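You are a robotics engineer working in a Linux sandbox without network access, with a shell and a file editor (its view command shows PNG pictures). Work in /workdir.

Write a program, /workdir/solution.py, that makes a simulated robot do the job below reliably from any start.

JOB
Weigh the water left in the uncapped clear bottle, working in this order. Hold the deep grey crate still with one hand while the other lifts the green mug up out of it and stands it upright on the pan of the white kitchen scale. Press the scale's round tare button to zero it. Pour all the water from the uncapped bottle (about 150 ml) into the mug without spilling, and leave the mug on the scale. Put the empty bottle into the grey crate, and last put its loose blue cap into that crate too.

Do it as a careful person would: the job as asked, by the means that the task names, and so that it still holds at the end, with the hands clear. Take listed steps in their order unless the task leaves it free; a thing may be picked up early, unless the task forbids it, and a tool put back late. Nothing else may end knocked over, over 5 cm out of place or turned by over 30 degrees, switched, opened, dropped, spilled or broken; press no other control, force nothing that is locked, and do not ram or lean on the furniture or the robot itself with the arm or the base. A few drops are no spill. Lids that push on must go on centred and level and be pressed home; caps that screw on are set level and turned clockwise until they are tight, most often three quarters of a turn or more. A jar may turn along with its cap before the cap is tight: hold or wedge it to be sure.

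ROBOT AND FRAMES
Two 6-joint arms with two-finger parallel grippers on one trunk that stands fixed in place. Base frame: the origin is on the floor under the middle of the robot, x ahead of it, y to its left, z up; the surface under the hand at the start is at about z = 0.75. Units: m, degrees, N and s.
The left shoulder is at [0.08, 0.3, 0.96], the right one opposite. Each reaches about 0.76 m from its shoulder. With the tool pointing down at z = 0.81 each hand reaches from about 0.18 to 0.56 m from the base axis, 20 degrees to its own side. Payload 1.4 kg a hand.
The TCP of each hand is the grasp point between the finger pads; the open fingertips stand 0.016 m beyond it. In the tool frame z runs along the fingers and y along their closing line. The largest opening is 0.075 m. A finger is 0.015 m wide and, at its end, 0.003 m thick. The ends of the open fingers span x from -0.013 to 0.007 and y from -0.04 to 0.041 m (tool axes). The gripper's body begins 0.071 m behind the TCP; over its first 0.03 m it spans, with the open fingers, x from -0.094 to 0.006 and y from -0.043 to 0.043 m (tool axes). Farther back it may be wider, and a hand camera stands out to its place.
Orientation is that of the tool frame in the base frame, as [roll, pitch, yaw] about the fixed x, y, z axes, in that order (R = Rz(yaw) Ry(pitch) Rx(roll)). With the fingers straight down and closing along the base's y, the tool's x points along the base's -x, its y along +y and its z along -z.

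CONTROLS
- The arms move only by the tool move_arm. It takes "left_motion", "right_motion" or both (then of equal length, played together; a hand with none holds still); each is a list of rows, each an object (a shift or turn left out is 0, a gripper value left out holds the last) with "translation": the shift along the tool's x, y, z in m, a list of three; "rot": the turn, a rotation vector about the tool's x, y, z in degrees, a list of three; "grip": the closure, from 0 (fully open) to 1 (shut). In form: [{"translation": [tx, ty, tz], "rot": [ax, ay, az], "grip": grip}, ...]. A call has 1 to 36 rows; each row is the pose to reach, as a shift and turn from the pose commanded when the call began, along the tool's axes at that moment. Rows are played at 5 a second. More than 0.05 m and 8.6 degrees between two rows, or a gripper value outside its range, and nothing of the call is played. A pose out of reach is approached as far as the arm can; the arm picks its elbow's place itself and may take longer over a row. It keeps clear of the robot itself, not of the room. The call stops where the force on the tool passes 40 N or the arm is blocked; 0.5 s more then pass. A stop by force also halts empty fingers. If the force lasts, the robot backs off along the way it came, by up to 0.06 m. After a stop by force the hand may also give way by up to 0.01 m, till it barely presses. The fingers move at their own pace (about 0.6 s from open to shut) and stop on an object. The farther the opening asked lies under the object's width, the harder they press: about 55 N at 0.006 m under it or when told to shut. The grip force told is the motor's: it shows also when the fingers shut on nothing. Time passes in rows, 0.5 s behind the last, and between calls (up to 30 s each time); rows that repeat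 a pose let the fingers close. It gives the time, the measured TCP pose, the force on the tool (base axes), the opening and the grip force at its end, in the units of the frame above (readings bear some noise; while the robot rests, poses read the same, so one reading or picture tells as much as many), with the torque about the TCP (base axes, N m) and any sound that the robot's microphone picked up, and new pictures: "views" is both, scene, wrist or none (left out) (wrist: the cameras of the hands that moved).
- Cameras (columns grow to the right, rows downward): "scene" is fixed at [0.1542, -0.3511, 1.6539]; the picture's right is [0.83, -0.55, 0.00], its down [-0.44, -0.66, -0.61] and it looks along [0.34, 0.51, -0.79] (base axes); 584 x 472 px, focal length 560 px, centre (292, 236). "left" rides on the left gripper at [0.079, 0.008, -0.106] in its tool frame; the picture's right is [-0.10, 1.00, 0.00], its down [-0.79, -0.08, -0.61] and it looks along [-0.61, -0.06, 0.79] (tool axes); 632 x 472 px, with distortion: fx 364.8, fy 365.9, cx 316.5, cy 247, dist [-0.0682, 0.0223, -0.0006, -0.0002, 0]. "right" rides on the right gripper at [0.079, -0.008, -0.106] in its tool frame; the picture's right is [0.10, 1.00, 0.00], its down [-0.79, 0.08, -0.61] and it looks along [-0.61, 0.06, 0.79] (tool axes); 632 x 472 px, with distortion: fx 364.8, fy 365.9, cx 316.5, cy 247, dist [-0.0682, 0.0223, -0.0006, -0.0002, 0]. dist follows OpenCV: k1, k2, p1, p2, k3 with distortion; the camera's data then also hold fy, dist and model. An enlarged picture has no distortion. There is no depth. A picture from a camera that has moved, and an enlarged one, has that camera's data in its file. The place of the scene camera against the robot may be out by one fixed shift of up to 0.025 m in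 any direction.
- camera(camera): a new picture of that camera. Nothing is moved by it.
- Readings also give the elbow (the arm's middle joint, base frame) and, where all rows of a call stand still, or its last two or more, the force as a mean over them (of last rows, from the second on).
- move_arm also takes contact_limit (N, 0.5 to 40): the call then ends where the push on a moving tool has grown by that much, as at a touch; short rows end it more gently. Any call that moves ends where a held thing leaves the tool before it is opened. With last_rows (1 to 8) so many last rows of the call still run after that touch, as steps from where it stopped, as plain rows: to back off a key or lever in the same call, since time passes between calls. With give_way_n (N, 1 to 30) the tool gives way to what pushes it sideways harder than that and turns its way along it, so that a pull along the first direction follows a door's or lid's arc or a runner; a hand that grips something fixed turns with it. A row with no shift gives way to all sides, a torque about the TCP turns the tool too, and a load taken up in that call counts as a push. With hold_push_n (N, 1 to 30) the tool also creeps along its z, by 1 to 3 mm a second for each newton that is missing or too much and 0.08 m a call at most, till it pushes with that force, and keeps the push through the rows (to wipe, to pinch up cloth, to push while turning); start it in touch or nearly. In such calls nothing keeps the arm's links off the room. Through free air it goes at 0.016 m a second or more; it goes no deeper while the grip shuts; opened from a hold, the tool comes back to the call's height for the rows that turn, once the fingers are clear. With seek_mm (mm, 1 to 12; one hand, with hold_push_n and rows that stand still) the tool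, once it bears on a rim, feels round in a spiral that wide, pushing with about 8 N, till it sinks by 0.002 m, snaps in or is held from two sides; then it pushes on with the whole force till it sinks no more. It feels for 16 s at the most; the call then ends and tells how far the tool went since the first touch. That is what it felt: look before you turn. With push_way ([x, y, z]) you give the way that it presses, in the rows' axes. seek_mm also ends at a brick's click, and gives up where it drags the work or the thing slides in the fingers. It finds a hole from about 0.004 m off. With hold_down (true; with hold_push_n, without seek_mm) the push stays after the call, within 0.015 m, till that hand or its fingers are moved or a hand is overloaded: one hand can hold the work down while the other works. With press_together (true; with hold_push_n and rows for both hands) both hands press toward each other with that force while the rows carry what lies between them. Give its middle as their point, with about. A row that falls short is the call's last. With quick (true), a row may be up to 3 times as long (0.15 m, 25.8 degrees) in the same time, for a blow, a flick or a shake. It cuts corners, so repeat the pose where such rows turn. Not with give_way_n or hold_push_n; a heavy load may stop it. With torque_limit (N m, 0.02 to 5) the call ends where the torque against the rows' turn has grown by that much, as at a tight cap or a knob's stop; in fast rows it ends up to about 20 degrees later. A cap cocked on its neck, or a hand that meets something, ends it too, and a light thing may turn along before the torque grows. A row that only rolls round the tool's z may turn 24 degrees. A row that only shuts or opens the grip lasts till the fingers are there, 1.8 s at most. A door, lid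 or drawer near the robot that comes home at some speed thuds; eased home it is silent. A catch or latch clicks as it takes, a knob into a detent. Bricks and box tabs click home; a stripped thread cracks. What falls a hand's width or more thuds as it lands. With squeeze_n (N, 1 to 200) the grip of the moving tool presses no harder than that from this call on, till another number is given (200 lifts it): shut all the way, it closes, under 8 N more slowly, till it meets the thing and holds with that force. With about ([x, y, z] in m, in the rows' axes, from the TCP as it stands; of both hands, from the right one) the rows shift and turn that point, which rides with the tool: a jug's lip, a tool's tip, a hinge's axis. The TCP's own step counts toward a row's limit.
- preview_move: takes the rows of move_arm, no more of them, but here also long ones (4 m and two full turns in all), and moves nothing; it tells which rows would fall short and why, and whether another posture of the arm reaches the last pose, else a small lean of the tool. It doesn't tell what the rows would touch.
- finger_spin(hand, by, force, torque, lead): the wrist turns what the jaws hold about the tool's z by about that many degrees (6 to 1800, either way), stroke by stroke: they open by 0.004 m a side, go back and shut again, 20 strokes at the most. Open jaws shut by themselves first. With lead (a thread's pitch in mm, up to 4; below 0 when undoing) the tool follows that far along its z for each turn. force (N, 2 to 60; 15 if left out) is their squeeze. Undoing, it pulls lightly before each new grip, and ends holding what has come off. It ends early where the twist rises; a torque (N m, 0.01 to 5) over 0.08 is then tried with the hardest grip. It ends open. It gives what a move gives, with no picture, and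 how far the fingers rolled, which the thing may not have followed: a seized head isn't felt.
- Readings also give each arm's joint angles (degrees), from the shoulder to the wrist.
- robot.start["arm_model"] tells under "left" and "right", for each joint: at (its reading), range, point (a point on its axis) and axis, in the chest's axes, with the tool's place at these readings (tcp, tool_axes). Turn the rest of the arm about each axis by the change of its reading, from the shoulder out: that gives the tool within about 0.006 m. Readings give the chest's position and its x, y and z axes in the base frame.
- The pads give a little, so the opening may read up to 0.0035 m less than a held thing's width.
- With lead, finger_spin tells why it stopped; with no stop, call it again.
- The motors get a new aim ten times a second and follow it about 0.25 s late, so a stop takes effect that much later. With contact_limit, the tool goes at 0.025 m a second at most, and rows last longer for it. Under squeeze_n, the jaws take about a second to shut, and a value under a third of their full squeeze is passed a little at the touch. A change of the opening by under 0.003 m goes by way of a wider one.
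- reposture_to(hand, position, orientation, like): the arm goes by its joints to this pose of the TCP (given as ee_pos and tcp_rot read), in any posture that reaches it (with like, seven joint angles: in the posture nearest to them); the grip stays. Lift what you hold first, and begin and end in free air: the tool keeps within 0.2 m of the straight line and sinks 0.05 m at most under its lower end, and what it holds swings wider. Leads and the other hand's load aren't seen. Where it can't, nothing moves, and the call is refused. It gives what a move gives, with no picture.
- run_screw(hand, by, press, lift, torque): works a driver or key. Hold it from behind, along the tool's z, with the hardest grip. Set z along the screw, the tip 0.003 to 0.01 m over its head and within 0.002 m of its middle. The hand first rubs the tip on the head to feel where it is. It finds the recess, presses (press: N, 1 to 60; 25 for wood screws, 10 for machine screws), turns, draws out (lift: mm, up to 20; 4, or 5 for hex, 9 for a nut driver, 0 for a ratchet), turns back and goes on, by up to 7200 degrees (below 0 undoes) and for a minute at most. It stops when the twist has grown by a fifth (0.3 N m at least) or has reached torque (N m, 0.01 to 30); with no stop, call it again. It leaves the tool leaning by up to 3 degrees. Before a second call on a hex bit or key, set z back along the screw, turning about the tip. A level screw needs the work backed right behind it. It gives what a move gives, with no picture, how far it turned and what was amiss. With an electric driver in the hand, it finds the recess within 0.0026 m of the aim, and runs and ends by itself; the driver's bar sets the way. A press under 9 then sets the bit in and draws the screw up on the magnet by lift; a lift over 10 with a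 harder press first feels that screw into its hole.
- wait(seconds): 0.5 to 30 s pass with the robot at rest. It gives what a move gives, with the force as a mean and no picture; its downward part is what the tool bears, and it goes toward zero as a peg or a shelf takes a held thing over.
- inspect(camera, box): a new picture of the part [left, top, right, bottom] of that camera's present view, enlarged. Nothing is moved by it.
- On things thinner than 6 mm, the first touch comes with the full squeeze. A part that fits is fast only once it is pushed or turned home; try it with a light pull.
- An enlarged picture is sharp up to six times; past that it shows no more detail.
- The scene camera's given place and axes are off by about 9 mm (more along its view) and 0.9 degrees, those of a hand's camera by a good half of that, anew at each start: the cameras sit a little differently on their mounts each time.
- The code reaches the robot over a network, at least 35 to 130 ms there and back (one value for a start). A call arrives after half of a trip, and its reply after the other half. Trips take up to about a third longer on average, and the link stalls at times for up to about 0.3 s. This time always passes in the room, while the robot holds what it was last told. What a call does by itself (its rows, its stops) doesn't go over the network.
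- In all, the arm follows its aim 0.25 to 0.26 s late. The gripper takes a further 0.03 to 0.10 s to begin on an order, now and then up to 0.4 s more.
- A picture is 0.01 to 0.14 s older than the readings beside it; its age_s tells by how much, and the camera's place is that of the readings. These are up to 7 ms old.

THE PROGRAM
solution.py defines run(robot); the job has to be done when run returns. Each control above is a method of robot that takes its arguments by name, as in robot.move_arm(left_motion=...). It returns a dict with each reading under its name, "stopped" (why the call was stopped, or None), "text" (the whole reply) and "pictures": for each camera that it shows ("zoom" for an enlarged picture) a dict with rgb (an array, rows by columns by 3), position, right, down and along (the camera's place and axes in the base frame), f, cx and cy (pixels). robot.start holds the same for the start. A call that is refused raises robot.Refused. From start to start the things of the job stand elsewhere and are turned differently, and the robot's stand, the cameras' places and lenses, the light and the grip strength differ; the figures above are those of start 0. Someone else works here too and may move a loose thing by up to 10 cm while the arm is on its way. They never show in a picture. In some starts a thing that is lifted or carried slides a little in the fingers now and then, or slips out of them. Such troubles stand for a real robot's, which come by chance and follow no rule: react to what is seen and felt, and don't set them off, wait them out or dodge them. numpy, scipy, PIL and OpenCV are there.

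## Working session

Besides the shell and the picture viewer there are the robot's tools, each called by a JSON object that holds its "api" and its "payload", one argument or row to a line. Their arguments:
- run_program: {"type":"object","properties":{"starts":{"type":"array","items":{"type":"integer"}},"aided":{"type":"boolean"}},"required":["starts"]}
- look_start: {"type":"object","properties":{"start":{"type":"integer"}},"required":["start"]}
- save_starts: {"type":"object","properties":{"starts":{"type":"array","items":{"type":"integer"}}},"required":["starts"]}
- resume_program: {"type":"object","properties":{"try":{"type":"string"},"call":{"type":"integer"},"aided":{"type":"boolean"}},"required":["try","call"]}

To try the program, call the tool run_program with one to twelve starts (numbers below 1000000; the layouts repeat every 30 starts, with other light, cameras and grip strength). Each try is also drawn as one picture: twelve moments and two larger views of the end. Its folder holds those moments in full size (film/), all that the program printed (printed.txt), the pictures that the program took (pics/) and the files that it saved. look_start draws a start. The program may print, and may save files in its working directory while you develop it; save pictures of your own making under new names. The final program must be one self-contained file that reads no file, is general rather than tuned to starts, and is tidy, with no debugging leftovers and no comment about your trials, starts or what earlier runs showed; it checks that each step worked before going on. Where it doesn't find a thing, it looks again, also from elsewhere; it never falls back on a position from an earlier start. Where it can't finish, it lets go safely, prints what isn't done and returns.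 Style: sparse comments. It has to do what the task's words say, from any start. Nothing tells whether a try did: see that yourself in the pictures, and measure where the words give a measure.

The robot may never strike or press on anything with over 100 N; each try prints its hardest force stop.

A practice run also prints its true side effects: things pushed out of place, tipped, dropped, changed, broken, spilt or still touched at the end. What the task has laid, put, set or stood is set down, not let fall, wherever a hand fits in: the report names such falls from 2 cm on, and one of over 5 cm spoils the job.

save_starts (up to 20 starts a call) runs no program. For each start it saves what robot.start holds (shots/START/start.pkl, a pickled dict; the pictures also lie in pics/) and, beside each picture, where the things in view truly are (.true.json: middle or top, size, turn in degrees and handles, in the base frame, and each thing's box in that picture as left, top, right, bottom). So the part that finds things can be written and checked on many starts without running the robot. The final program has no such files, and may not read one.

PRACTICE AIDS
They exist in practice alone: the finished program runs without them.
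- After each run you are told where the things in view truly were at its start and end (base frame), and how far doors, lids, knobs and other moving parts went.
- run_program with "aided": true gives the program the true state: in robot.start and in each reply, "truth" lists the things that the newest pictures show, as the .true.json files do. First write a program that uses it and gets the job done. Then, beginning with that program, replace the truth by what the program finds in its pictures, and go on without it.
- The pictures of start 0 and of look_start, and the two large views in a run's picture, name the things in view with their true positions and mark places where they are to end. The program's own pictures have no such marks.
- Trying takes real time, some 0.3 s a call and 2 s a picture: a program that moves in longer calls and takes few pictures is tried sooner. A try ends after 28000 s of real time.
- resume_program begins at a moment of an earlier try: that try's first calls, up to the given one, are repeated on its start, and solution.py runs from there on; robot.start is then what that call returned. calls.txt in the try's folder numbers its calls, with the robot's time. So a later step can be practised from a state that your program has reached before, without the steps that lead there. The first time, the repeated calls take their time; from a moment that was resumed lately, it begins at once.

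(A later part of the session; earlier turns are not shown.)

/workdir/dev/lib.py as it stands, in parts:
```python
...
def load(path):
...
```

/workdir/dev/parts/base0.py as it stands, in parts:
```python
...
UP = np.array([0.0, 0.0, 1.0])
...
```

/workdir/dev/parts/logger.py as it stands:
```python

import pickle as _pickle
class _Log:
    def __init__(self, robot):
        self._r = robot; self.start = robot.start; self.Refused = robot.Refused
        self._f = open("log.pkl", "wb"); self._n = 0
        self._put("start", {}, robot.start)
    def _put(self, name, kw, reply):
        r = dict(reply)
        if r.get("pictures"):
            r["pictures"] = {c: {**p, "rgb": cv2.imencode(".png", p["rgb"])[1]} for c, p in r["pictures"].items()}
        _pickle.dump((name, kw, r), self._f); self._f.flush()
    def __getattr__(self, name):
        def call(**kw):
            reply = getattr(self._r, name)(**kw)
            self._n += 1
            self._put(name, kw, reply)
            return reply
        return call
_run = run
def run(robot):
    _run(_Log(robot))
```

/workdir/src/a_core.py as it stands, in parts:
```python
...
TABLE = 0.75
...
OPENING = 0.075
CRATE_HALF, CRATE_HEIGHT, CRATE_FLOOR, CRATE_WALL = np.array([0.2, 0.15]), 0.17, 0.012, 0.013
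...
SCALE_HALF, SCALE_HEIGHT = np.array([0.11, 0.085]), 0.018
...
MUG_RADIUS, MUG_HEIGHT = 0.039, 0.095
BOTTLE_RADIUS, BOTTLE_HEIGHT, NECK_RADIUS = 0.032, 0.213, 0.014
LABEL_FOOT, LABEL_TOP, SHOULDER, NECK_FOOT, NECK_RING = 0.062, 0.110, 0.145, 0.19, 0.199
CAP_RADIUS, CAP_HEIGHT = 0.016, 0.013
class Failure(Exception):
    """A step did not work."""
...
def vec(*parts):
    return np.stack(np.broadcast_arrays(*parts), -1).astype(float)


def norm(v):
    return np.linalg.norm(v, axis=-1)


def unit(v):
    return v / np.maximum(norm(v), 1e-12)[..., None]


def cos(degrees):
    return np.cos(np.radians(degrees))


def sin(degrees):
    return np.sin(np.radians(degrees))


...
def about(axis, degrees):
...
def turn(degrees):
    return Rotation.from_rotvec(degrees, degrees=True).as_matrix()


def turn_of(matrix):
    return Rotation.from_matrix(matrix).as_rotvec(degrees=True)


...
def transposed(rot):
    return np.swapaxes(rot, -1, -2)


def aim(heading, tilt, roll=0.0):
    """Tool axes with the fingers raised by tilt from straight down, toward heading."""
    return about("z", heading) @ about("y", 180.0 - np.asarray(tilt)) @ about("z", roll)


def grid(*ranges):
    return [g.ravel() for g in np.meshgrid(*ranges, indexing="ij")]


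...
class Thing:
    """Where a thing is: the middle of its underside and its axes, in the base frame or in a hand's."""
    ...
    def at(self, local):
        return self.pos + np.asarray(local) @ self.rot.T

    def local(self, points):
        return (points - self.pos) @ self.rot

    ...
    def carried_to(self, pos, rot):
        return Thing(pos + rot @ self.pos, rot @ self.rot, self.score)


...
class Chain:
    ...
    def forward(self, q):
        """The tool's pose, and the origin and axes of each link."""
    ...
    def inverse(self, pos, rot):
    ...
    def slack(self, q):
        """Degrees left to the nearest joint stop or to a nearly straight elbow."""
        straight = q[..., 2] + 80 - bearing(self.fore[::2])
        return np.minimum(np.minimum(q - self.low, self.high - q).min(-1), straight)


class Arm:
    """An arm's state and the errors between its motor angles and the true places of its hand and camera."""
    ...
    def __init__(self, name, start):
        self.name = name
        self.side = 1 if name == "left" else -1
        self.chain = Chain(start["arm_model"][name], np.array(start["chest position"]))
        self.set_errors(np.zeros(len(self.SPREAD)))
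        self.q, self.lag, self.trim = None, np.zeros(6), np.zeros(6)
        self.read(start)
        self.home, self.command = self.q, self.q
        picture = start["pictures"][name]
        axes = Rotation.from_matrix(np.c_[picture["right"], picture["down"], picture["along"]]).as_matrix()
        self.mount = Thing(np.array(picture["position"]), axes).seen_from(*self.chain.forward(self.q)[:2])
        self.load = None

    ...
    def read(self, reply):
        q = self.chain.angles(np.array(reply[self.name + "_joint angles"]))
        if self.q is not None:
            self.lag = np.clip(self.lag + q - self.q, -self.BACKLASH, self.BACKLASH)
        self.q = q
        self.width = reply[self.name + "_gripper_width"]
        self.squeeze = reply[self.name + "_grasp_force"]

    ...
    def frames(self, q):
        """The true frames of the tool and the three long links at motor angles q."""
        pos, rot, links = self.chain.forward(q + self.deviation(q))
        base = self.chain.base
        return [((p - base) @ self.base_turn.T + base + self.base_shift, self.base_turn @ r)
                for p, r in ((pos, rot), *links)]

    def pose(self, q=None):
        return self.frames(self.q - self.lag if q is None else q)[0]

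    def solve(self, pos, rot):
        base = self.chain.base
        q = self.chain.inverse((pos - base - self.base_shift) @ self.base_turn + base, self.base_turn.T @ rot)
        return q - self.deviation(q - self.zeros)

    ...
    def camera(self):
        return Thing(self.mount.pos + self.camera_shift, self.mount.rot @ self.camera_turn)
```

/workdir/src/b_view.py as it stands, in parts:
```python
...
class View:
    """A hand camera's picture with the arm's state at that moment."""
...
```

```bash
cd /workdir && cat > dev/t3.py <<'EOF'
from dev.off import *
for run in sys.argv[1:]:
    L=load(run);s=L[0][2]
    for h in('left','right'):
        a=Arm(h,s);c=a.chain
        p,R=np.array(s[h+'_ee_pos']),Rotation.from_euler('xyz',s[h+'_tcp_rot'],degrees=True).as_matrix()
        print('fk',np.round((c.forward(a.q)[0]-p)*1000,1),np.round(c.inverse(p,R)-a.q,2),c.slack(a.q))
        D=[];qc=c.inverse(p,R)
        for n,k,r in L[1:]:
            if n!='move_arm' or h+'_motion' not in k: continue
            row=k[h+'_motion'][-1];p,R=p+R@row['translation'],R@turn(row['rot'])
            q1=c.inverse(p,R);a.read(r)
            if any('reach' in x and h in x for x in r): print('reach');break
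            D.append(np.r_[q1-qc,q1-a.q,a.q]);qc=q1
        D=np.array(D)
        for j in range(6):
            m=abs(D[:,j])>3
            A=np.c_[np.sign(D[m,j]),np.ones(m.sum())];x=np.linalg.lstsq(A,D[m,6+j],rcond=None)[0]
            print(h[0],j,m.sum(),np.round(x,2),'res',np.round((D[m,6+j]-A@x).std(),2),end=' | ')
        print()
EOF
python dev/t3.py runs/003_start0 runs/003_start3 runs/003_start4
```

```text
fk [ 0.3 -0.  -0.1] [ 0.   -0.06  0.08 -0.01 -0.    0.  ] 28.1
l 0 29 [0.25 0.04] res 0.1 | l 1 28 [ 0.46 -0.04] res 0.23 | l 2 29 [0.31 0.06] res 0.34 | l 3 25 [ 0.29 -0.04] res 0.22 | l 4 24 [ 0.34 -0.02] res 0.17 | l 5 28 [0.3  0.07] res 0.18 | 
fk [-0.2  0.1  0.2] [-0.01  0.05 -0.03 -0.02 -0.   -0.01] 28.0
r 0 26 [ 0.21 -0.04] res 0.17 | r 1 27 [0.52 0.11] res 0.31 | r 2 30 [ 0.55 -0.16] res 0.32 | r 3 27 [ 0.46 -0.05] res 0.24 | r 4 25 [0.39 0.07] res 0.16 | r 5 28 [ 0.33 -0.06] res 0.18 | 
fk [ 0.1 -0.2  0.3] [ 0.04  0.    0.06 -0.07 -0.    0.04] 27.1
l 0 29 [ 0.21 -0.04] res 0.19 | l 1 28 [0.51 0.01] res 0.27 | l 2 29 [0.44 0.  ] res 0.41 | l 3 25 [ 0.41 -0.03] res 0.29 | l 4 24 [ 0.38 -0.04] res 0.16 | l 5 28 [0.2  0.01] res 0.18 | 
fk [-0.  -0.2  0.3] [ 0.04  0.12 -0.09  0.07 -0.    0.04] 27.5
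r 0 26 [0.17 0.08] res 0.17 | r 1 27 [0.45 0.06] res 0.25 | r 2 30 [ 0.38 -0.08] res 0.37 | r 3 27 [0.35 0.  ] res 0.26 | r 4 25 [0.42 0.01] res 0.18 | r 5 28 [ 0.32 -0.01] res 0.18 | 
fk [ 0.1 -0.2 -0. ] [ 0.02 -0.01  0.01  0.    0.    0.12] 28.0
l 0 29 [0.16 0.08] res 0.1 | l 1 28 [0.5  0.02] res 0.21 | l 2 29 [0.38 0.01] res 0.32 | l 3 25 [ 0.24 -0.05] res 0.22 | l 4 24 [ 0.38 -0.18] res 0.17 | l 5 28 [0.19 0.08] res 0.21 | 
fk [ 0.5 -0.3  0. ] [ 0.04 -0.1   0.16 -0.06  0.    0.04] 28.5
r 0 26 [0.18 0.04] res 0.12 | r 1 27 [ 0.55 -0.02] res 0.19 | r 2 30 [0.37 0.09] res 0.31 | r 3 27 [ 0.41 -0.09] res 0.24 | r 4 25 [ 0.29 -0.02] res 0.17 | r 5 28 [0.26 0.03] res 0.15 | 
```

```bash
cd /workdir && python - <<'EOF'
import re
s=open('src/a_core.py').read()
s=s.replace("""        self.q, self.lag, self.trim = None, np.zeros(6), np.zeros(6)
""","""        self.q, self.lag, self.lead, self.trim = None, np.zeros(6), np.zeros(6), np.zeros(6)
""")
open('src/a_core.py','w').write(s)
EOF
cat > src/d_space.py <<'EOF'


# ---------------------------------------------------------------- free space

def solid(across, along):
    """Signed distance to a solid from the signed distances to its bounds in two perpendicular directions."""
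    return np.hypot(np.maximum(across, 0), np.maximum(along, 0)) + np.minimum(np.maximum(across, along), 0)


def to_rectangle(p, half):
    return solid(abs(p[..., 0]) - half[0], abs(p[..., 1]) - half[1])


def to_crate(p):
    outline = to_rectangle(p, CRATE_HALF - CRATE_WALL / 2)
    return np.minimum(solid(abs(outline) - CRATE_WALL / 2, p[..., 2] - CRATE_HEIGHT), solid(outline, p[..., 2] - CRATE_FLOOR))


def to_scale(p):
    return solid(to_rectangle(p, SCALE_HALF), p[..., 2] - SCALE_HEIGHT)


def to_mug(p):
    handle = solid(to_rectangle(p - [0.04, 0, 0], (0.038, 0.008)), p[..., 2] - 0.088)
    return np.minimum(solid(norm(p[..., :2]) - MUG_RADIUS, p[..., 2] - MUG_HEIGHT), handle)


def bottle_radius(height):
    return np.interp(height, (SHOULDER, NECK_FOOT), (BOTTLE_RADIUS, NECK_RADIUS))


def to_bottle(p):
    return solid(norm(p[..., :2]) - bottle_radius(p[..., 2] - 0.008), p[..., 2] - BOTTLE_HEIGHT)


def to_cap(p):
    return solid(norm(p[..., :2]) - CAP_RADIUS, p[..., 2] - CAP_HEIGHT)


def ring(radius, height, count):
    angles = np.arange(count) * 360 / count
    return vec(radius * cos(angles), radius * sin(angles), height)


def balls(centres, radius):
    return np.c_[centres, np.broadcast_to(radius, len(centres))]


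DISTANCE = {"crate": to_crate, "scale": to_scale, "mug": to_mug, "bottle": to_bottle, "cap": to_cap}
LOAD_BALLS = {
    "mug": np.r_[balls(ring(0.03, 0.01, 6), 0.012), [(0, 0, 0.05, 0.041), (0.058, 0, 0.04, 0.022), (0.058, 0, 0.068, 0.022)]],
    "bottle": np.r_[balls(ring(0.023, 0.009, 6), 0.011), balls(vec(0, 0, (0.04, 0.075, 0.11, 0.14)), 0.034),
                    [(0, 0, 0.175, 0.022), (0, 0, 0.202, 0.017)]],
    "cap": balls(ring(0.01, 0.0065, 4), 0.0075)}
FINGER_BALLS = np.array([(0.003, 0.002, 0.013, 0.003), (-0.009, 0.002, 0.013, 0.003), (0, 0.005, -0.005, 0.007),
                         (-0.026, 0.005, -0.005, 0.007), (-0.003, 0.01, -0.028, 0.011), (-0.046, 0.01, -0.028, 0.011),
                         (-0.008, 0.016, -0.053, 0.016), (-0.044, 0.016, -0.053, 0.016), (-0.079, 0.016, -0.055, 0.016)])
HAND_BALLS = np.r_[balls(vec(*grid((-0.014, -0.074), (-0.028, 0.028)), -0.084), 0.024),
                   [(-0.044, 0, -0.115, 0.036), (-0.044, 0, -0.166, 0.04), (0.025, 0, -0.125, 0.022),
                    (0.055, 0, -0.125, 0.018), (0.086, 0, -0.118, 0.029)]]
LINK_BALLS = [balls(vec(0, 0, (0, 0.09, 0.18)), 0.055),
              balls(vec((0, 0.06, 0.12, 0.18), 0, (0, 0.05, 0.06, 0.06)), (0.055, 0.045, 0.04, 0.04)),
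              balls(vec((0, 0.03, 0.074), 0, (0, 0.045, 0.05)), (0.045, 0.035, 0.038))]


def arm_balls(arm, q, width, load=None):
    """Centres and radii of balls that cover an arm, its fingers first, and the named thing that it carries."""
    finger = FINGER_BALLS + [0, width / 2, 0, 0]
    hand = [finger, finger * [1, -1, 1, 1], HAND_BALLS]
    if load:
        name, thing = load
        hand.append(balls(thing.at(LOAD_BALLS[name][:, :3]), LOAD_BALLS[name][:, 3]))
    parts = [np.concatenate(hand), *LINK_BALLS]
    centres = [pos[..., None, :] + part[:, :3] @ transposed(rot) for (pos, rot), part in zip(arm.frames(q), parts)]
    return np.concatenate(centres, -2), np.concatenate(parts)[:, 3]


class Space:
    """What one arm has to keep clear of: the table, the robot, and the things that stand about."""

    def __init__(self, arm, other, things, width, load=None, touch=()):
        """The fingers may touch the things named in touch."""
        self.arm, self.things, self.width, self.load, self.touch = arm, things, width, load, touch
        self.other = arm_balls(other, other.q, other.width, other.load)

    def clearance(self, q):
        centres, radii = arm_balls(self.arm, q, self.width, self.load)
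        distances = {name: DISTANCE[name](thing.local(centres)) for name, thing in self.things.items()}
        distances["table"] = centres[..., 2] - TABLE
        for name in self.touch:
            distances[name][..., :2 * len(FINGER_BALLS)] = 1
        platform = solid(centres[..., 0] - 0.16, centres[..., 2] - 0.89)
        mast = norm(centres[..., :2]) - 0.06
        theirs, their_radii = self.other
        apart = np.sqrt(abs((centres ** 2).sum(-1)[..., None] - 2 * centres @ theirs.T + (theirs ** 2).sum(1))) - their_radii
        return (np.min([*distances.values(), platform, mast, apart.min(-1) - 0.012], axis=0) - radii).min(-1)

    def choose(self, poses, cost=0.0, need=0.004):
        """Index of the candidate whose poses, a list of batches, leave most room to the joints and to all things."""
        q = np.array([self.arm.solve(*pose) for pose in poses])
        slack = self.arm.chain.slack(q).min(0)
        room = np.full(len(slack), -1.0)
        room[slack > 3] = self.clearance(q[:, slack > 3]).min(0)
        merit = np.where(room > need, np.minimum(room, 0.025) * 100 + np.minimum(slack, 12) / 6 - cost, -np.inf)
        return merit.argmax() if np.isfinite(merit.max()) else None

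    def route(self, goal, margin=0.03):
        """A smooth path of motor angles from the present ones to goal."""
        arm, start = self.arm, self.arm.q
        s = np.linspace(0, 1, 33)[:, None]
        line, bends = start + s * (goal - start), np.hstack([3 * s * (1 - s) ** 2, 3 * s ** 2 * (1 - s)])
        ends = line[[0, -1]]
        end_room, end_slack = self.clearance(ends), min(5, arm.chain.slack(ends).min())
        end_places = arm.pose(ends)[0]

        def judge(paths):
            pos, rot = arm.pose(paths)
            wanted = np.minimum((end_room - 0.001 + 0.2 * norm(pos[..., None, :] - end_places)).min(-1), margin)
            lack = np.maximum(wanted - self.clearance(paths), 0) + np.maximum(end_slack - arm.chain.slack(paths), 0) / 200
            if self.load:
                upright = (rot @ self.load[1].rot[:, 2])[..., 2]
                lack += np.maximum(np.minimum(cos(25), upright[..., [0, -1]].min(-1, keepdims=True)) - upright, 0) / 10
            length = (norm(np.diff(paths, axis=-2)) / 200 + norm(np.diff(pos, axis=-2))).sum(-1)
            return lack.max(-1), length + 40 * lack.max(-1) + 4 * lack.sum(-1)

        if judge(line)[0] < 0.002:
            return line
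        rng = np.random.default_rng(0)
        for spread in (15, 25, 40):
            mean, deviation = np.zeros((2, 6)), np.full((2, 6), spread)
            for _ in range(12):
                tries = np.r_[mean + deviation * rng.normal(size=(90, 2, 6)), [mean]]
                lack, cost = judge(line + bends @ tries)
                best = cost.argsort()[:12]
                mean, deviation = tries[best].mean(0), 0.6 * tries[best].std(0) + 0.4 * deviation
            path = line + bends @ tries[best[0]]
            if lack[best[0]] < 0.01 and self.clearance(path).min() > min(0.008, end_room.min() - 0.002):
                return path
        raise Failure(f"the {arm.name} arm finds no free way")
EOF
cat > src/e_rig.py <<'EOF'


# ---------------------------------------------------------------- moving

class Rig:
    """Moves the arms along paths of motor angles, making up for the friction and softness of the joints."""
    FRICTION = np.array([0.18, 0.45, 0.35, 0.3, 0.32, 0.25])

    def __init__(self, robot):
        self.robot = robot
        self.arms = self.left, self.right = Arm("left", robot.start), Arm("right", robot.start)

    def call(self, control, **options):
        self.reply = getattr(self.robot, control)(**options)
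        for arm in self.arms:
            arm.read(self.reply)
        return self.reply

    def timed(self, paths, speed):
        """The paths resampled to rows that start and end gently."""
        lengths = {}
        for arm, path in paths.items():
            pos, rot = arm.pose(path)
            steps = np.maximum(norm(np.diff(pos, axis=0)) / 0.022, norm(turn_of(transposed(rot[:-1]) @ rot[1:])) / 4.2)
            lengths[arm] = np.r_[0, np.cumsum(steps + 1e-9)]
        count = int(max(length[-1] for length in lengths.values()) / speed) + 2
        share = 0.5 - 0.5 * cos(180 * np.arange(1, count + 1) / count)
        return {arm: np.array([np.interp(share * lengths[arm][-1], lengths[arm], joint) for joint in path.T]).T
                for arm, path in paths.items()}

    def play(self, paths, speed=1.0, **options):
        """Follows the paths together and tells why the move was stopped, if it was."""
        commands = {}
        for arm, steps in self.timed(paths, speed).items():
            commands[arm] = []
            for before, q in zip([paths[arm][0], *steps], steps):
                arm.lead = np.clip(arm.lead + 4 * (q - before), -self.FRICTION, self.FRICTION)
                commands[arm].append(q + arm.lead + arm.trim)
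            commands[arm].append(commands[arm][-1])
        for first in range(0, len(steps) + 1, 36):
            for arm, angles in commands.items():
                origin = Thing(*arm.chain.forward(arm.command)[:2])
                pos, rot, _ = arm.chain.forward(np.array(angles[first:first + 36]))
                options[arm.name + "_motion"] = [{"translation": shift.tolist(), "rot": spin.tolist()}
                                                 for shift, spin in zip(origin.local(pos), turn_of(origin.rot.T @ rot))]
                arm.command = angles[first:first + 36][-1]
            reply = self.call("move_arm", **options)
            stop = reply["stopped"] or next((key for key in reply if "out of reach" in key), None)
            if stop:
                for arm in paths:
                    arm.lead, arm.command = np.zeros(6), arm.q + arm.trim
                return stop
        return None

    def follow(self, paths, speed=1.0):
        """Follows paths through free air."""
        stop = self.play(paths, speed)
        if stop:
            raise Failure(f"a move was stopped: {stop}")
        for arm, path in paths.items():
            arm.trim = np.clip(arm.trim + 0.3 * (path[-1] - arm.q), -3, 3)

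    def line(self, arm, pos, rot=None):
        start, axes = arm.pose(arm.q)
        s = np.linspace(0, 1, 13)[:, None]
        spin = np.zeros(3) if rot is None else turn_of(rot @ axes.T)
        path = arm.solve(start + s * (pos - start), turn(s * spin) @ axes)
        return path + (1 - s) * (arm.q - path[0])

    def settle(self, arm, pos, rot, within=0.0012):
        goal = arm.solve(pos, rot)
        for _ in range(5):
            now, axes = arm.pose(arm.q)
            if norm(now - pos) < within and norm(turn_of(axes.T @ rot)) < 1:
                return
            arm.trim = np.clip(arm.trim + 0.7 * (goal - arm.q), -3, 3)
            self.play({arm: np.array([arm.q, goal])})

    def grip(self, arm, width, force=200):
        row = {"grip": float(np.clip(1 - width / OPENING, 0, 1))}
        self.call("move_arm", **{arm.name + "_motion": [row] * 3}, squeeze_n=force)

    def look(self, arm):
        return View(self.robot.camera(camera=arm.name)["pictures"][arm.name], arm)
EOF
cat > dev/t4.py <<'EOF'
from dev.off import *
s=pickle.load(open('shots/0/start.pkl','rb'))
A=[Arm(h,s) for h in('left','right')];a=A[0]
S=[(0.34,0.28,1.04,0,15,0),(0.29,0.20,1.04,-25,18,-20),(0.36,0.17,1.05,-65,28,0),(0.48,0.20,1.06,-60,32,-25),(0.54,0.30,1.07,-10,35,50),(0.44,0.38,1.04,35,20,10),(0.34,0.38,1.16,-25,48,0),(0.40,0.27,1.04,-5,17,-70),(0.47,0.25,1.04,-10,20,10)]
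for x,y,z,h,t,r in S:
    q=a.solve(vec(x,y,z),aim(h,t,r));c,R=arm_balls(a,q,.075)
    cam=a.camera.carried_to(*a.pose(q));d=cam.rot@unit(vec(0,-.35,1));hit=cam.pos+d*(.75-cam.pos[2])/d[2]
    print(np.round(q),round(a.chain.slack(q),1),'low',round((c[:27,2]-R[:27]).min(),3),'y',round((c[:,1]-R).min(),3),np.round(cam.pos,2),np.round(hit[:2],2))
EOF
python dev/t4.py
```

```text
[-4. -1.  1. 75.  1. -4.] 13.1 low 1.024 y 0.211 [0.23 0.29 1.12] [0.48 0.27]
[-20. -11.  10.  72.  -2. -15.] 15.6 low 1.02 y 0.133 [0.18 0.23 1.12] [0.44 0.15]
[-18.   2.  -3.  71. -20.  43.] 17.4 low 1.034 y 0.092 [0.32 0.28 1.11] [ 0.46 -0.06]
[ -6.  31. -43.  81. -25.  24.] 7.3 low 1.036 y 0.133 [0.4  0.29 1.11] [ 0.66 -0.04]
[ -3.  22. -28.  60.  -4.  56.] 28.3 low 1.038 y 0.195 [0.46 0.38 1.13] [0.81 0.17]
[ 10.  20. -24.  75.   8. -14.] 13.0 low 1.021 y 0.248 [0.34 0.34 1.11] [0.59 0.46]
[ 32.  -8. -14.  80. -38.  45.] 8.1 low 1.146 y 0.237 [0.22 0.44 1.17] [1.08 0.01]
[  3.   4.  -3.  71.  -2. -63.] 17.0 low 1.013 y 0.166 [0.33 0.2  1.13] [0.52 0.31]
[ -8.  25. -31.  75.  -1.  12.] 12.9 low 1.021 y 0.161 [0.37 0.29 1.11] [0.64 0.2 ]
```

```bash
cd /workdir && cat > dev/t5.py <<'EOF'
from dev.off import *
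for n in range(20):
    s=pickle.load(open(f'shots/{n}/start.pkl','rb'))
    T={}
    for f in glob.glob(f'shots/{n}/pics/*.true.json'):
        j=json.load(open(f))
        for t in (j if isinstance(j,list) else j['things']): T[t['name']]=t
    o=[]
    for h in('left','right'):
        a=Arm(h,s);p,R=a.pose();o.append(f"{np.round(p,2)} {np.round(a.chain.slack(a.q))} {np.round(a.chain.slack(a.solve(p+UP*.1,R)))}")
    print(n,*o,[T[k]['centre'][:2] if k in T else None for k in('spare crate','water bottle','lid')])
EOF
ls shots/0 shots/0/pics; python dev/t5.py
```

```text
shots/0:
pics
start.pkl

shots/0/pics:
000_left.json
000_left.png
000_left.true.json
000_right.json
000_right.png
000_right.true.json
000_scene.json
000_scene.png
000_scene.true.json
0 [0.4  0.3  0.88] 28.0 6.0 [ 0.4  -0.3   0.88] 28.0 6.0 [[0.51, 0.28], [0.4, -0.154], [0.61, -0.13]]Traceback (most recent call last):
  File "/workdir/dev/t5.py", line 11, in <module>
    print(n,*o,[T[k]['centre'][:2] if k in T else None for k in('spare crate','water bottle','lid')])
                ~~~~^^^^^^^^^^
KeyError: 'centre'
```

```bash
cd /workdir && sed -i "s/T\[k\]\['centre'\]\[:2\]/T[k].get('centre',T[k].get('top'))[:2]/" dev/t5.py && python dev/t5.py; cat shots/1/pics/000_left.true.json | head -50
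```

```text
0 [0.4  0.3  0.88] 28.0 6.0 [ 0.4  -0.3   0.88] 28.0 6.0 [[0.51, 0.28], [0.4, -0.154], [0.61, -0.13]]
1 [0.4  0.3  0.88] 28.0 6.0 [ 0.4  -0.3   0.88] 28.0 6.0 [[0.51, 0.28], [0.467, -0.151], [0.61, -0.13]]
2 [0.4  0.3  0.88] 28.0 6.0 [ 0.4  -0.3   0.88] 28.0 6.0 [[0.51, 0.28], [0.486, -0.174], [0.61, -0.13]]
3 [0.39 0.3  0.89] 27.0 5.0 [ 0.39 -0.3   0.88] 28.0 6.0 [[0.51, 0.23], [0.468, -0.207], [0.61, -0.18]]
4 [0.4  0.3  0.89] 28.0 6.0 [ 0.4  -0.3   0.88] 28.0 7.0 [[0.514, 0.278], [0.484, -0.164], [0.61, -0.13]]
5 [0.4  0.3  0.88] 28.0 6.0 [ 0.4  -0.3   0.88] 28.0 6.0 [[0.467, 0.279], [0.488, -0.169], [0.56, -0.13]]
6 [0.39 0.3  0.89] 27.0 5.0 [ 0.3  -0.3   0.88] 34.0 11.0 [[0.51, 0.18], [0.472, -0.259], [0.61, -0.23]]
7 [0.4  0.3  0.89] 28.0 6.0 [ 0.4  -0.3   0.88] 28.0 6.0 [[0.51, 0.23], [0.538, -0.226], [0.61, -0.18]]
8 [0.4  0.3  0.89] 28.0 6.0 [ 0.39 -0.3   0.89] 26.0 3.0 [[0.466, 0.229], [0.317, -0.203], [0.56, -0.18]]
9 [0.4  0.3  0.88] 28.0 6.0 [ 0.31 -0.3   0.88] 35.0 12.0 [[0.51, 0.18], [0.443, -0.252], [0.61, -0.23]]
10 [0.4  0.3  0.88] 28.0 6.0 [ 0.4  -0.3   0.88] 28.0 6.0 [[0.56, 0.28], [0.49, -0.17], [0.66, -0.13]]
11 [0.4  0.3  0.88] 28.0 6.0 [ 0.4  -0.3   0.88] 28.0 6.0 [[0.51, 0.23], [0.374, -0.208], [0.61, -0.18]]
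12 [0.4  0.3  0.88] 28.0 6.0 [ 0.4  -0.3   0.89] 28.0 6.0 [[0.46, 0.18], [0.351, -0.27], [0.56, -0.23]]
13 [0.4  0.3  0.88] 28.0 6.0 [ 0.4  -0.3   0.88] 28.0 6.0 [[0.51, 0.28], [0.481, -0.166], [0.61, -0.13]]
14 [0.4  0.3  0.88] 28.0 6.0 [ 0.4  -0.3   0.88] 28.0 6.0 [[0.51, 0.28], [0.397, -0.18], [0.61, -0.13]]
15 [0.4  0.3  0.88] 28.0 6.0 [ 0.5  -0.3   0.87] 14.0 -17.0 [[0.51, 0.23], [0.398, -0.237], [0.61, -0.18]]
16 [0.4  0.3  0.88] 28.0 6.0 [ 0.31 -0.3   0.89] 34.0 11.0 [[0.46, 0.18], [0.459, -0.247], [0.56, -0.23]]
17 [0.4  0.3  0.89] 27.0 5.0 [ 0.31 -0.3   0.88] 35.0 12.0 [[0.56, 0.18], [0.427, -0.251], [0.66, -0.23]]
18 [0.4  0.3  0.88] 28.0 6.0 [ 0.39 -0.3   0.89] 26.0 4.0 [[0.466, 0.229], [0.362, -0.209], [0.56, -0.18]]
19 [0.4  0.3  0.89] 28.0 6.0 [ 0.4  -0.3   0.88] 28.0 6.0 [[0.51, 0.23], [0.455, -0.216], [0.61, -0.18]]
{"time_s": 0.0, "things": [{"name": "spare crate", "centre": [0.51, 0.28, 0.835], "size": [0.4, 0.3, 0.17], "yaw": 0.0, "tilt": 0, "foot_top_z": [0.75, 0.92], "handles": [[0.315, 0.28, 0.905], [0.705, 0.28, 0.905]], "box": [-12, 0, 645, 493]}, {"name": "mug", "centre": [0.462, 0.25, 0.809], "size": [0.116, 0.078, 0.095], "yaw": 180.0, "tilt": 0, "foot_top_z": [0.762, 0.857], "handles": [[0.408, 0.25, 0.817]], "box": [222, 177, 323, 367]}, {"name": "kitchen scale pan", "top": [0.498, -0.01, 0.768], "size": [0.146, 0.14], "yaw": -90.0}, {"name": "kitchen scale tare button", "centre": [0.394, -0.065, 0.769], "handles": [[0.394, -0.065, 0.771]], "moves": "slides", "axis": [0.0, 0.0, -1.0], "now": -0.0, "shut_open": [0.0, 0.002]}, {"name": "water bottle", "centre": [0.467, -0.151, 0.856], "size": [0.064, 0.064, 0.213], "yaw": 103.0, "tilt": 0, "foot_top_z": [0.75, 0.963]}, {"name": "spare crate", "top": [0.51, 0.28, 0.762], "size": [0.362, 0.262],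 "yaw": 0.0}, {"name": "lid", "centre": [0.61, -0.13, 0.756], "size": [0.032, 0.032, 0.013], "yaw": -90.0, "tilt": 0, "foot_top_z": [0.75, 0.763]}, {"name": "kitchen scale", "centre": [0.48, -0.01, 0.759], "size": [0.17, 0.22, 0.018], "yaw": -90.0, "tilt": 0, "foot_top_z": [0.75, 0.768], "box": [-14, 170, 109, 349]}]}
```

```bash
cd /workdir && cat > src/f_job.py <<'EOF'


# ---------------------------------------------------------------- the job

class Job(Rig):
    # Look-outs of the left hand, mirrored for the right: x, y, z, heading, tilt, roll.
    SURVEY = [(0.34, 0.28, 1.04, 0, 15, 0), (0.28, 0.20, 1.04, -25, 16, -20), (0.36, 0.17, 1.05, -65, 28, 0),
              (0.48, 0.20, 1.06, -60, 32, -25), (0.54, 0.30, 1.07, -10, 35, 50), (0.36, 0.34, 1.04, 0, 15, 70),
              (0.34, 0.38, 1.16, -25, 48, 0), (0.44, 0.38, 1.04, 30, 20, 10), (0.40, 0.24, 1.04, -5, 17, -65),
              (0.45, 0.25, 1.05, -15, 22, 0)]

    def __init__(self, robot):
        super().__init__(robot)
        self.things = {}

    def rise(self, arm):
        """A path straight up, on which the hand tilts only as far as its wrist needs."""
        pos, rot = arm.pose(arm.q)
        places = np.linspace(pos, vec(pos[0], pos[1], TABLE + 0.28), 13)
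        tilt = np.maximum(6 - arm.chain.slack(arm.solve(places, rot)), 0)
        return arm.solve(places, about("y", -tilt) @ rot)

    def lookout(self, arm, x, y, z, heading, tilt, roll):
        return arm.solve(vec(x, y * arm.side, z), aim(heading * arm.side, tilt, roll * arm.side))

    def survey(self):
        self.follow({arm: self.rise(arm) for arm in self.arms})
        views = []
        for pose in self.SURVEY:
            self.follow({arm: np.linspace(arm.q, self.lookout(arm, *pose), 13) for arm in self.arms})
            views += [self.look(arm) for arm in self.arms]
        return views
EOF
cat > dev/build.sh <<'EOF'
#!/bin/bash
# usage: build.sh [experiment file]  -> dev build with logger ; build.sh final
cd /workdir
if [ "$1" = final ]; then cat src/*.py > solution.py; else cat src/*.py $1 dev/parts/logger.py > solution.py; fi
python -c "import ast;ast.parse(open('solution.py').read())"; wc -l solution.py
EOF
chmod +x dev/build.sh
cat > dev/parts/exp4.py <<'EOF'

def run(robot):
    j = Job(robot)
    j.survey()
    a = j.right
    for p, r in ((vec(0.42, -0.3, 1.03), aim(0, 30)), (vec(0.5, -0.35, 1.03), aim(20, 40))):
        j.follow({a: j.line(a, p, r)})
        e = a.pose(a.q)[0] - p; t = j.reply["t"]
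        j.settle(a, p, r)
        print(np.round(e * 1000, 1), np.round((a.pose(a.q)[0] - p) * 1000, 1), round(j.reply["t"] - t, 1), np.round(a.trim, 2))
EOF
dev/build.sh dev/parts/exp4.py
```

```text
687 solution.py
```

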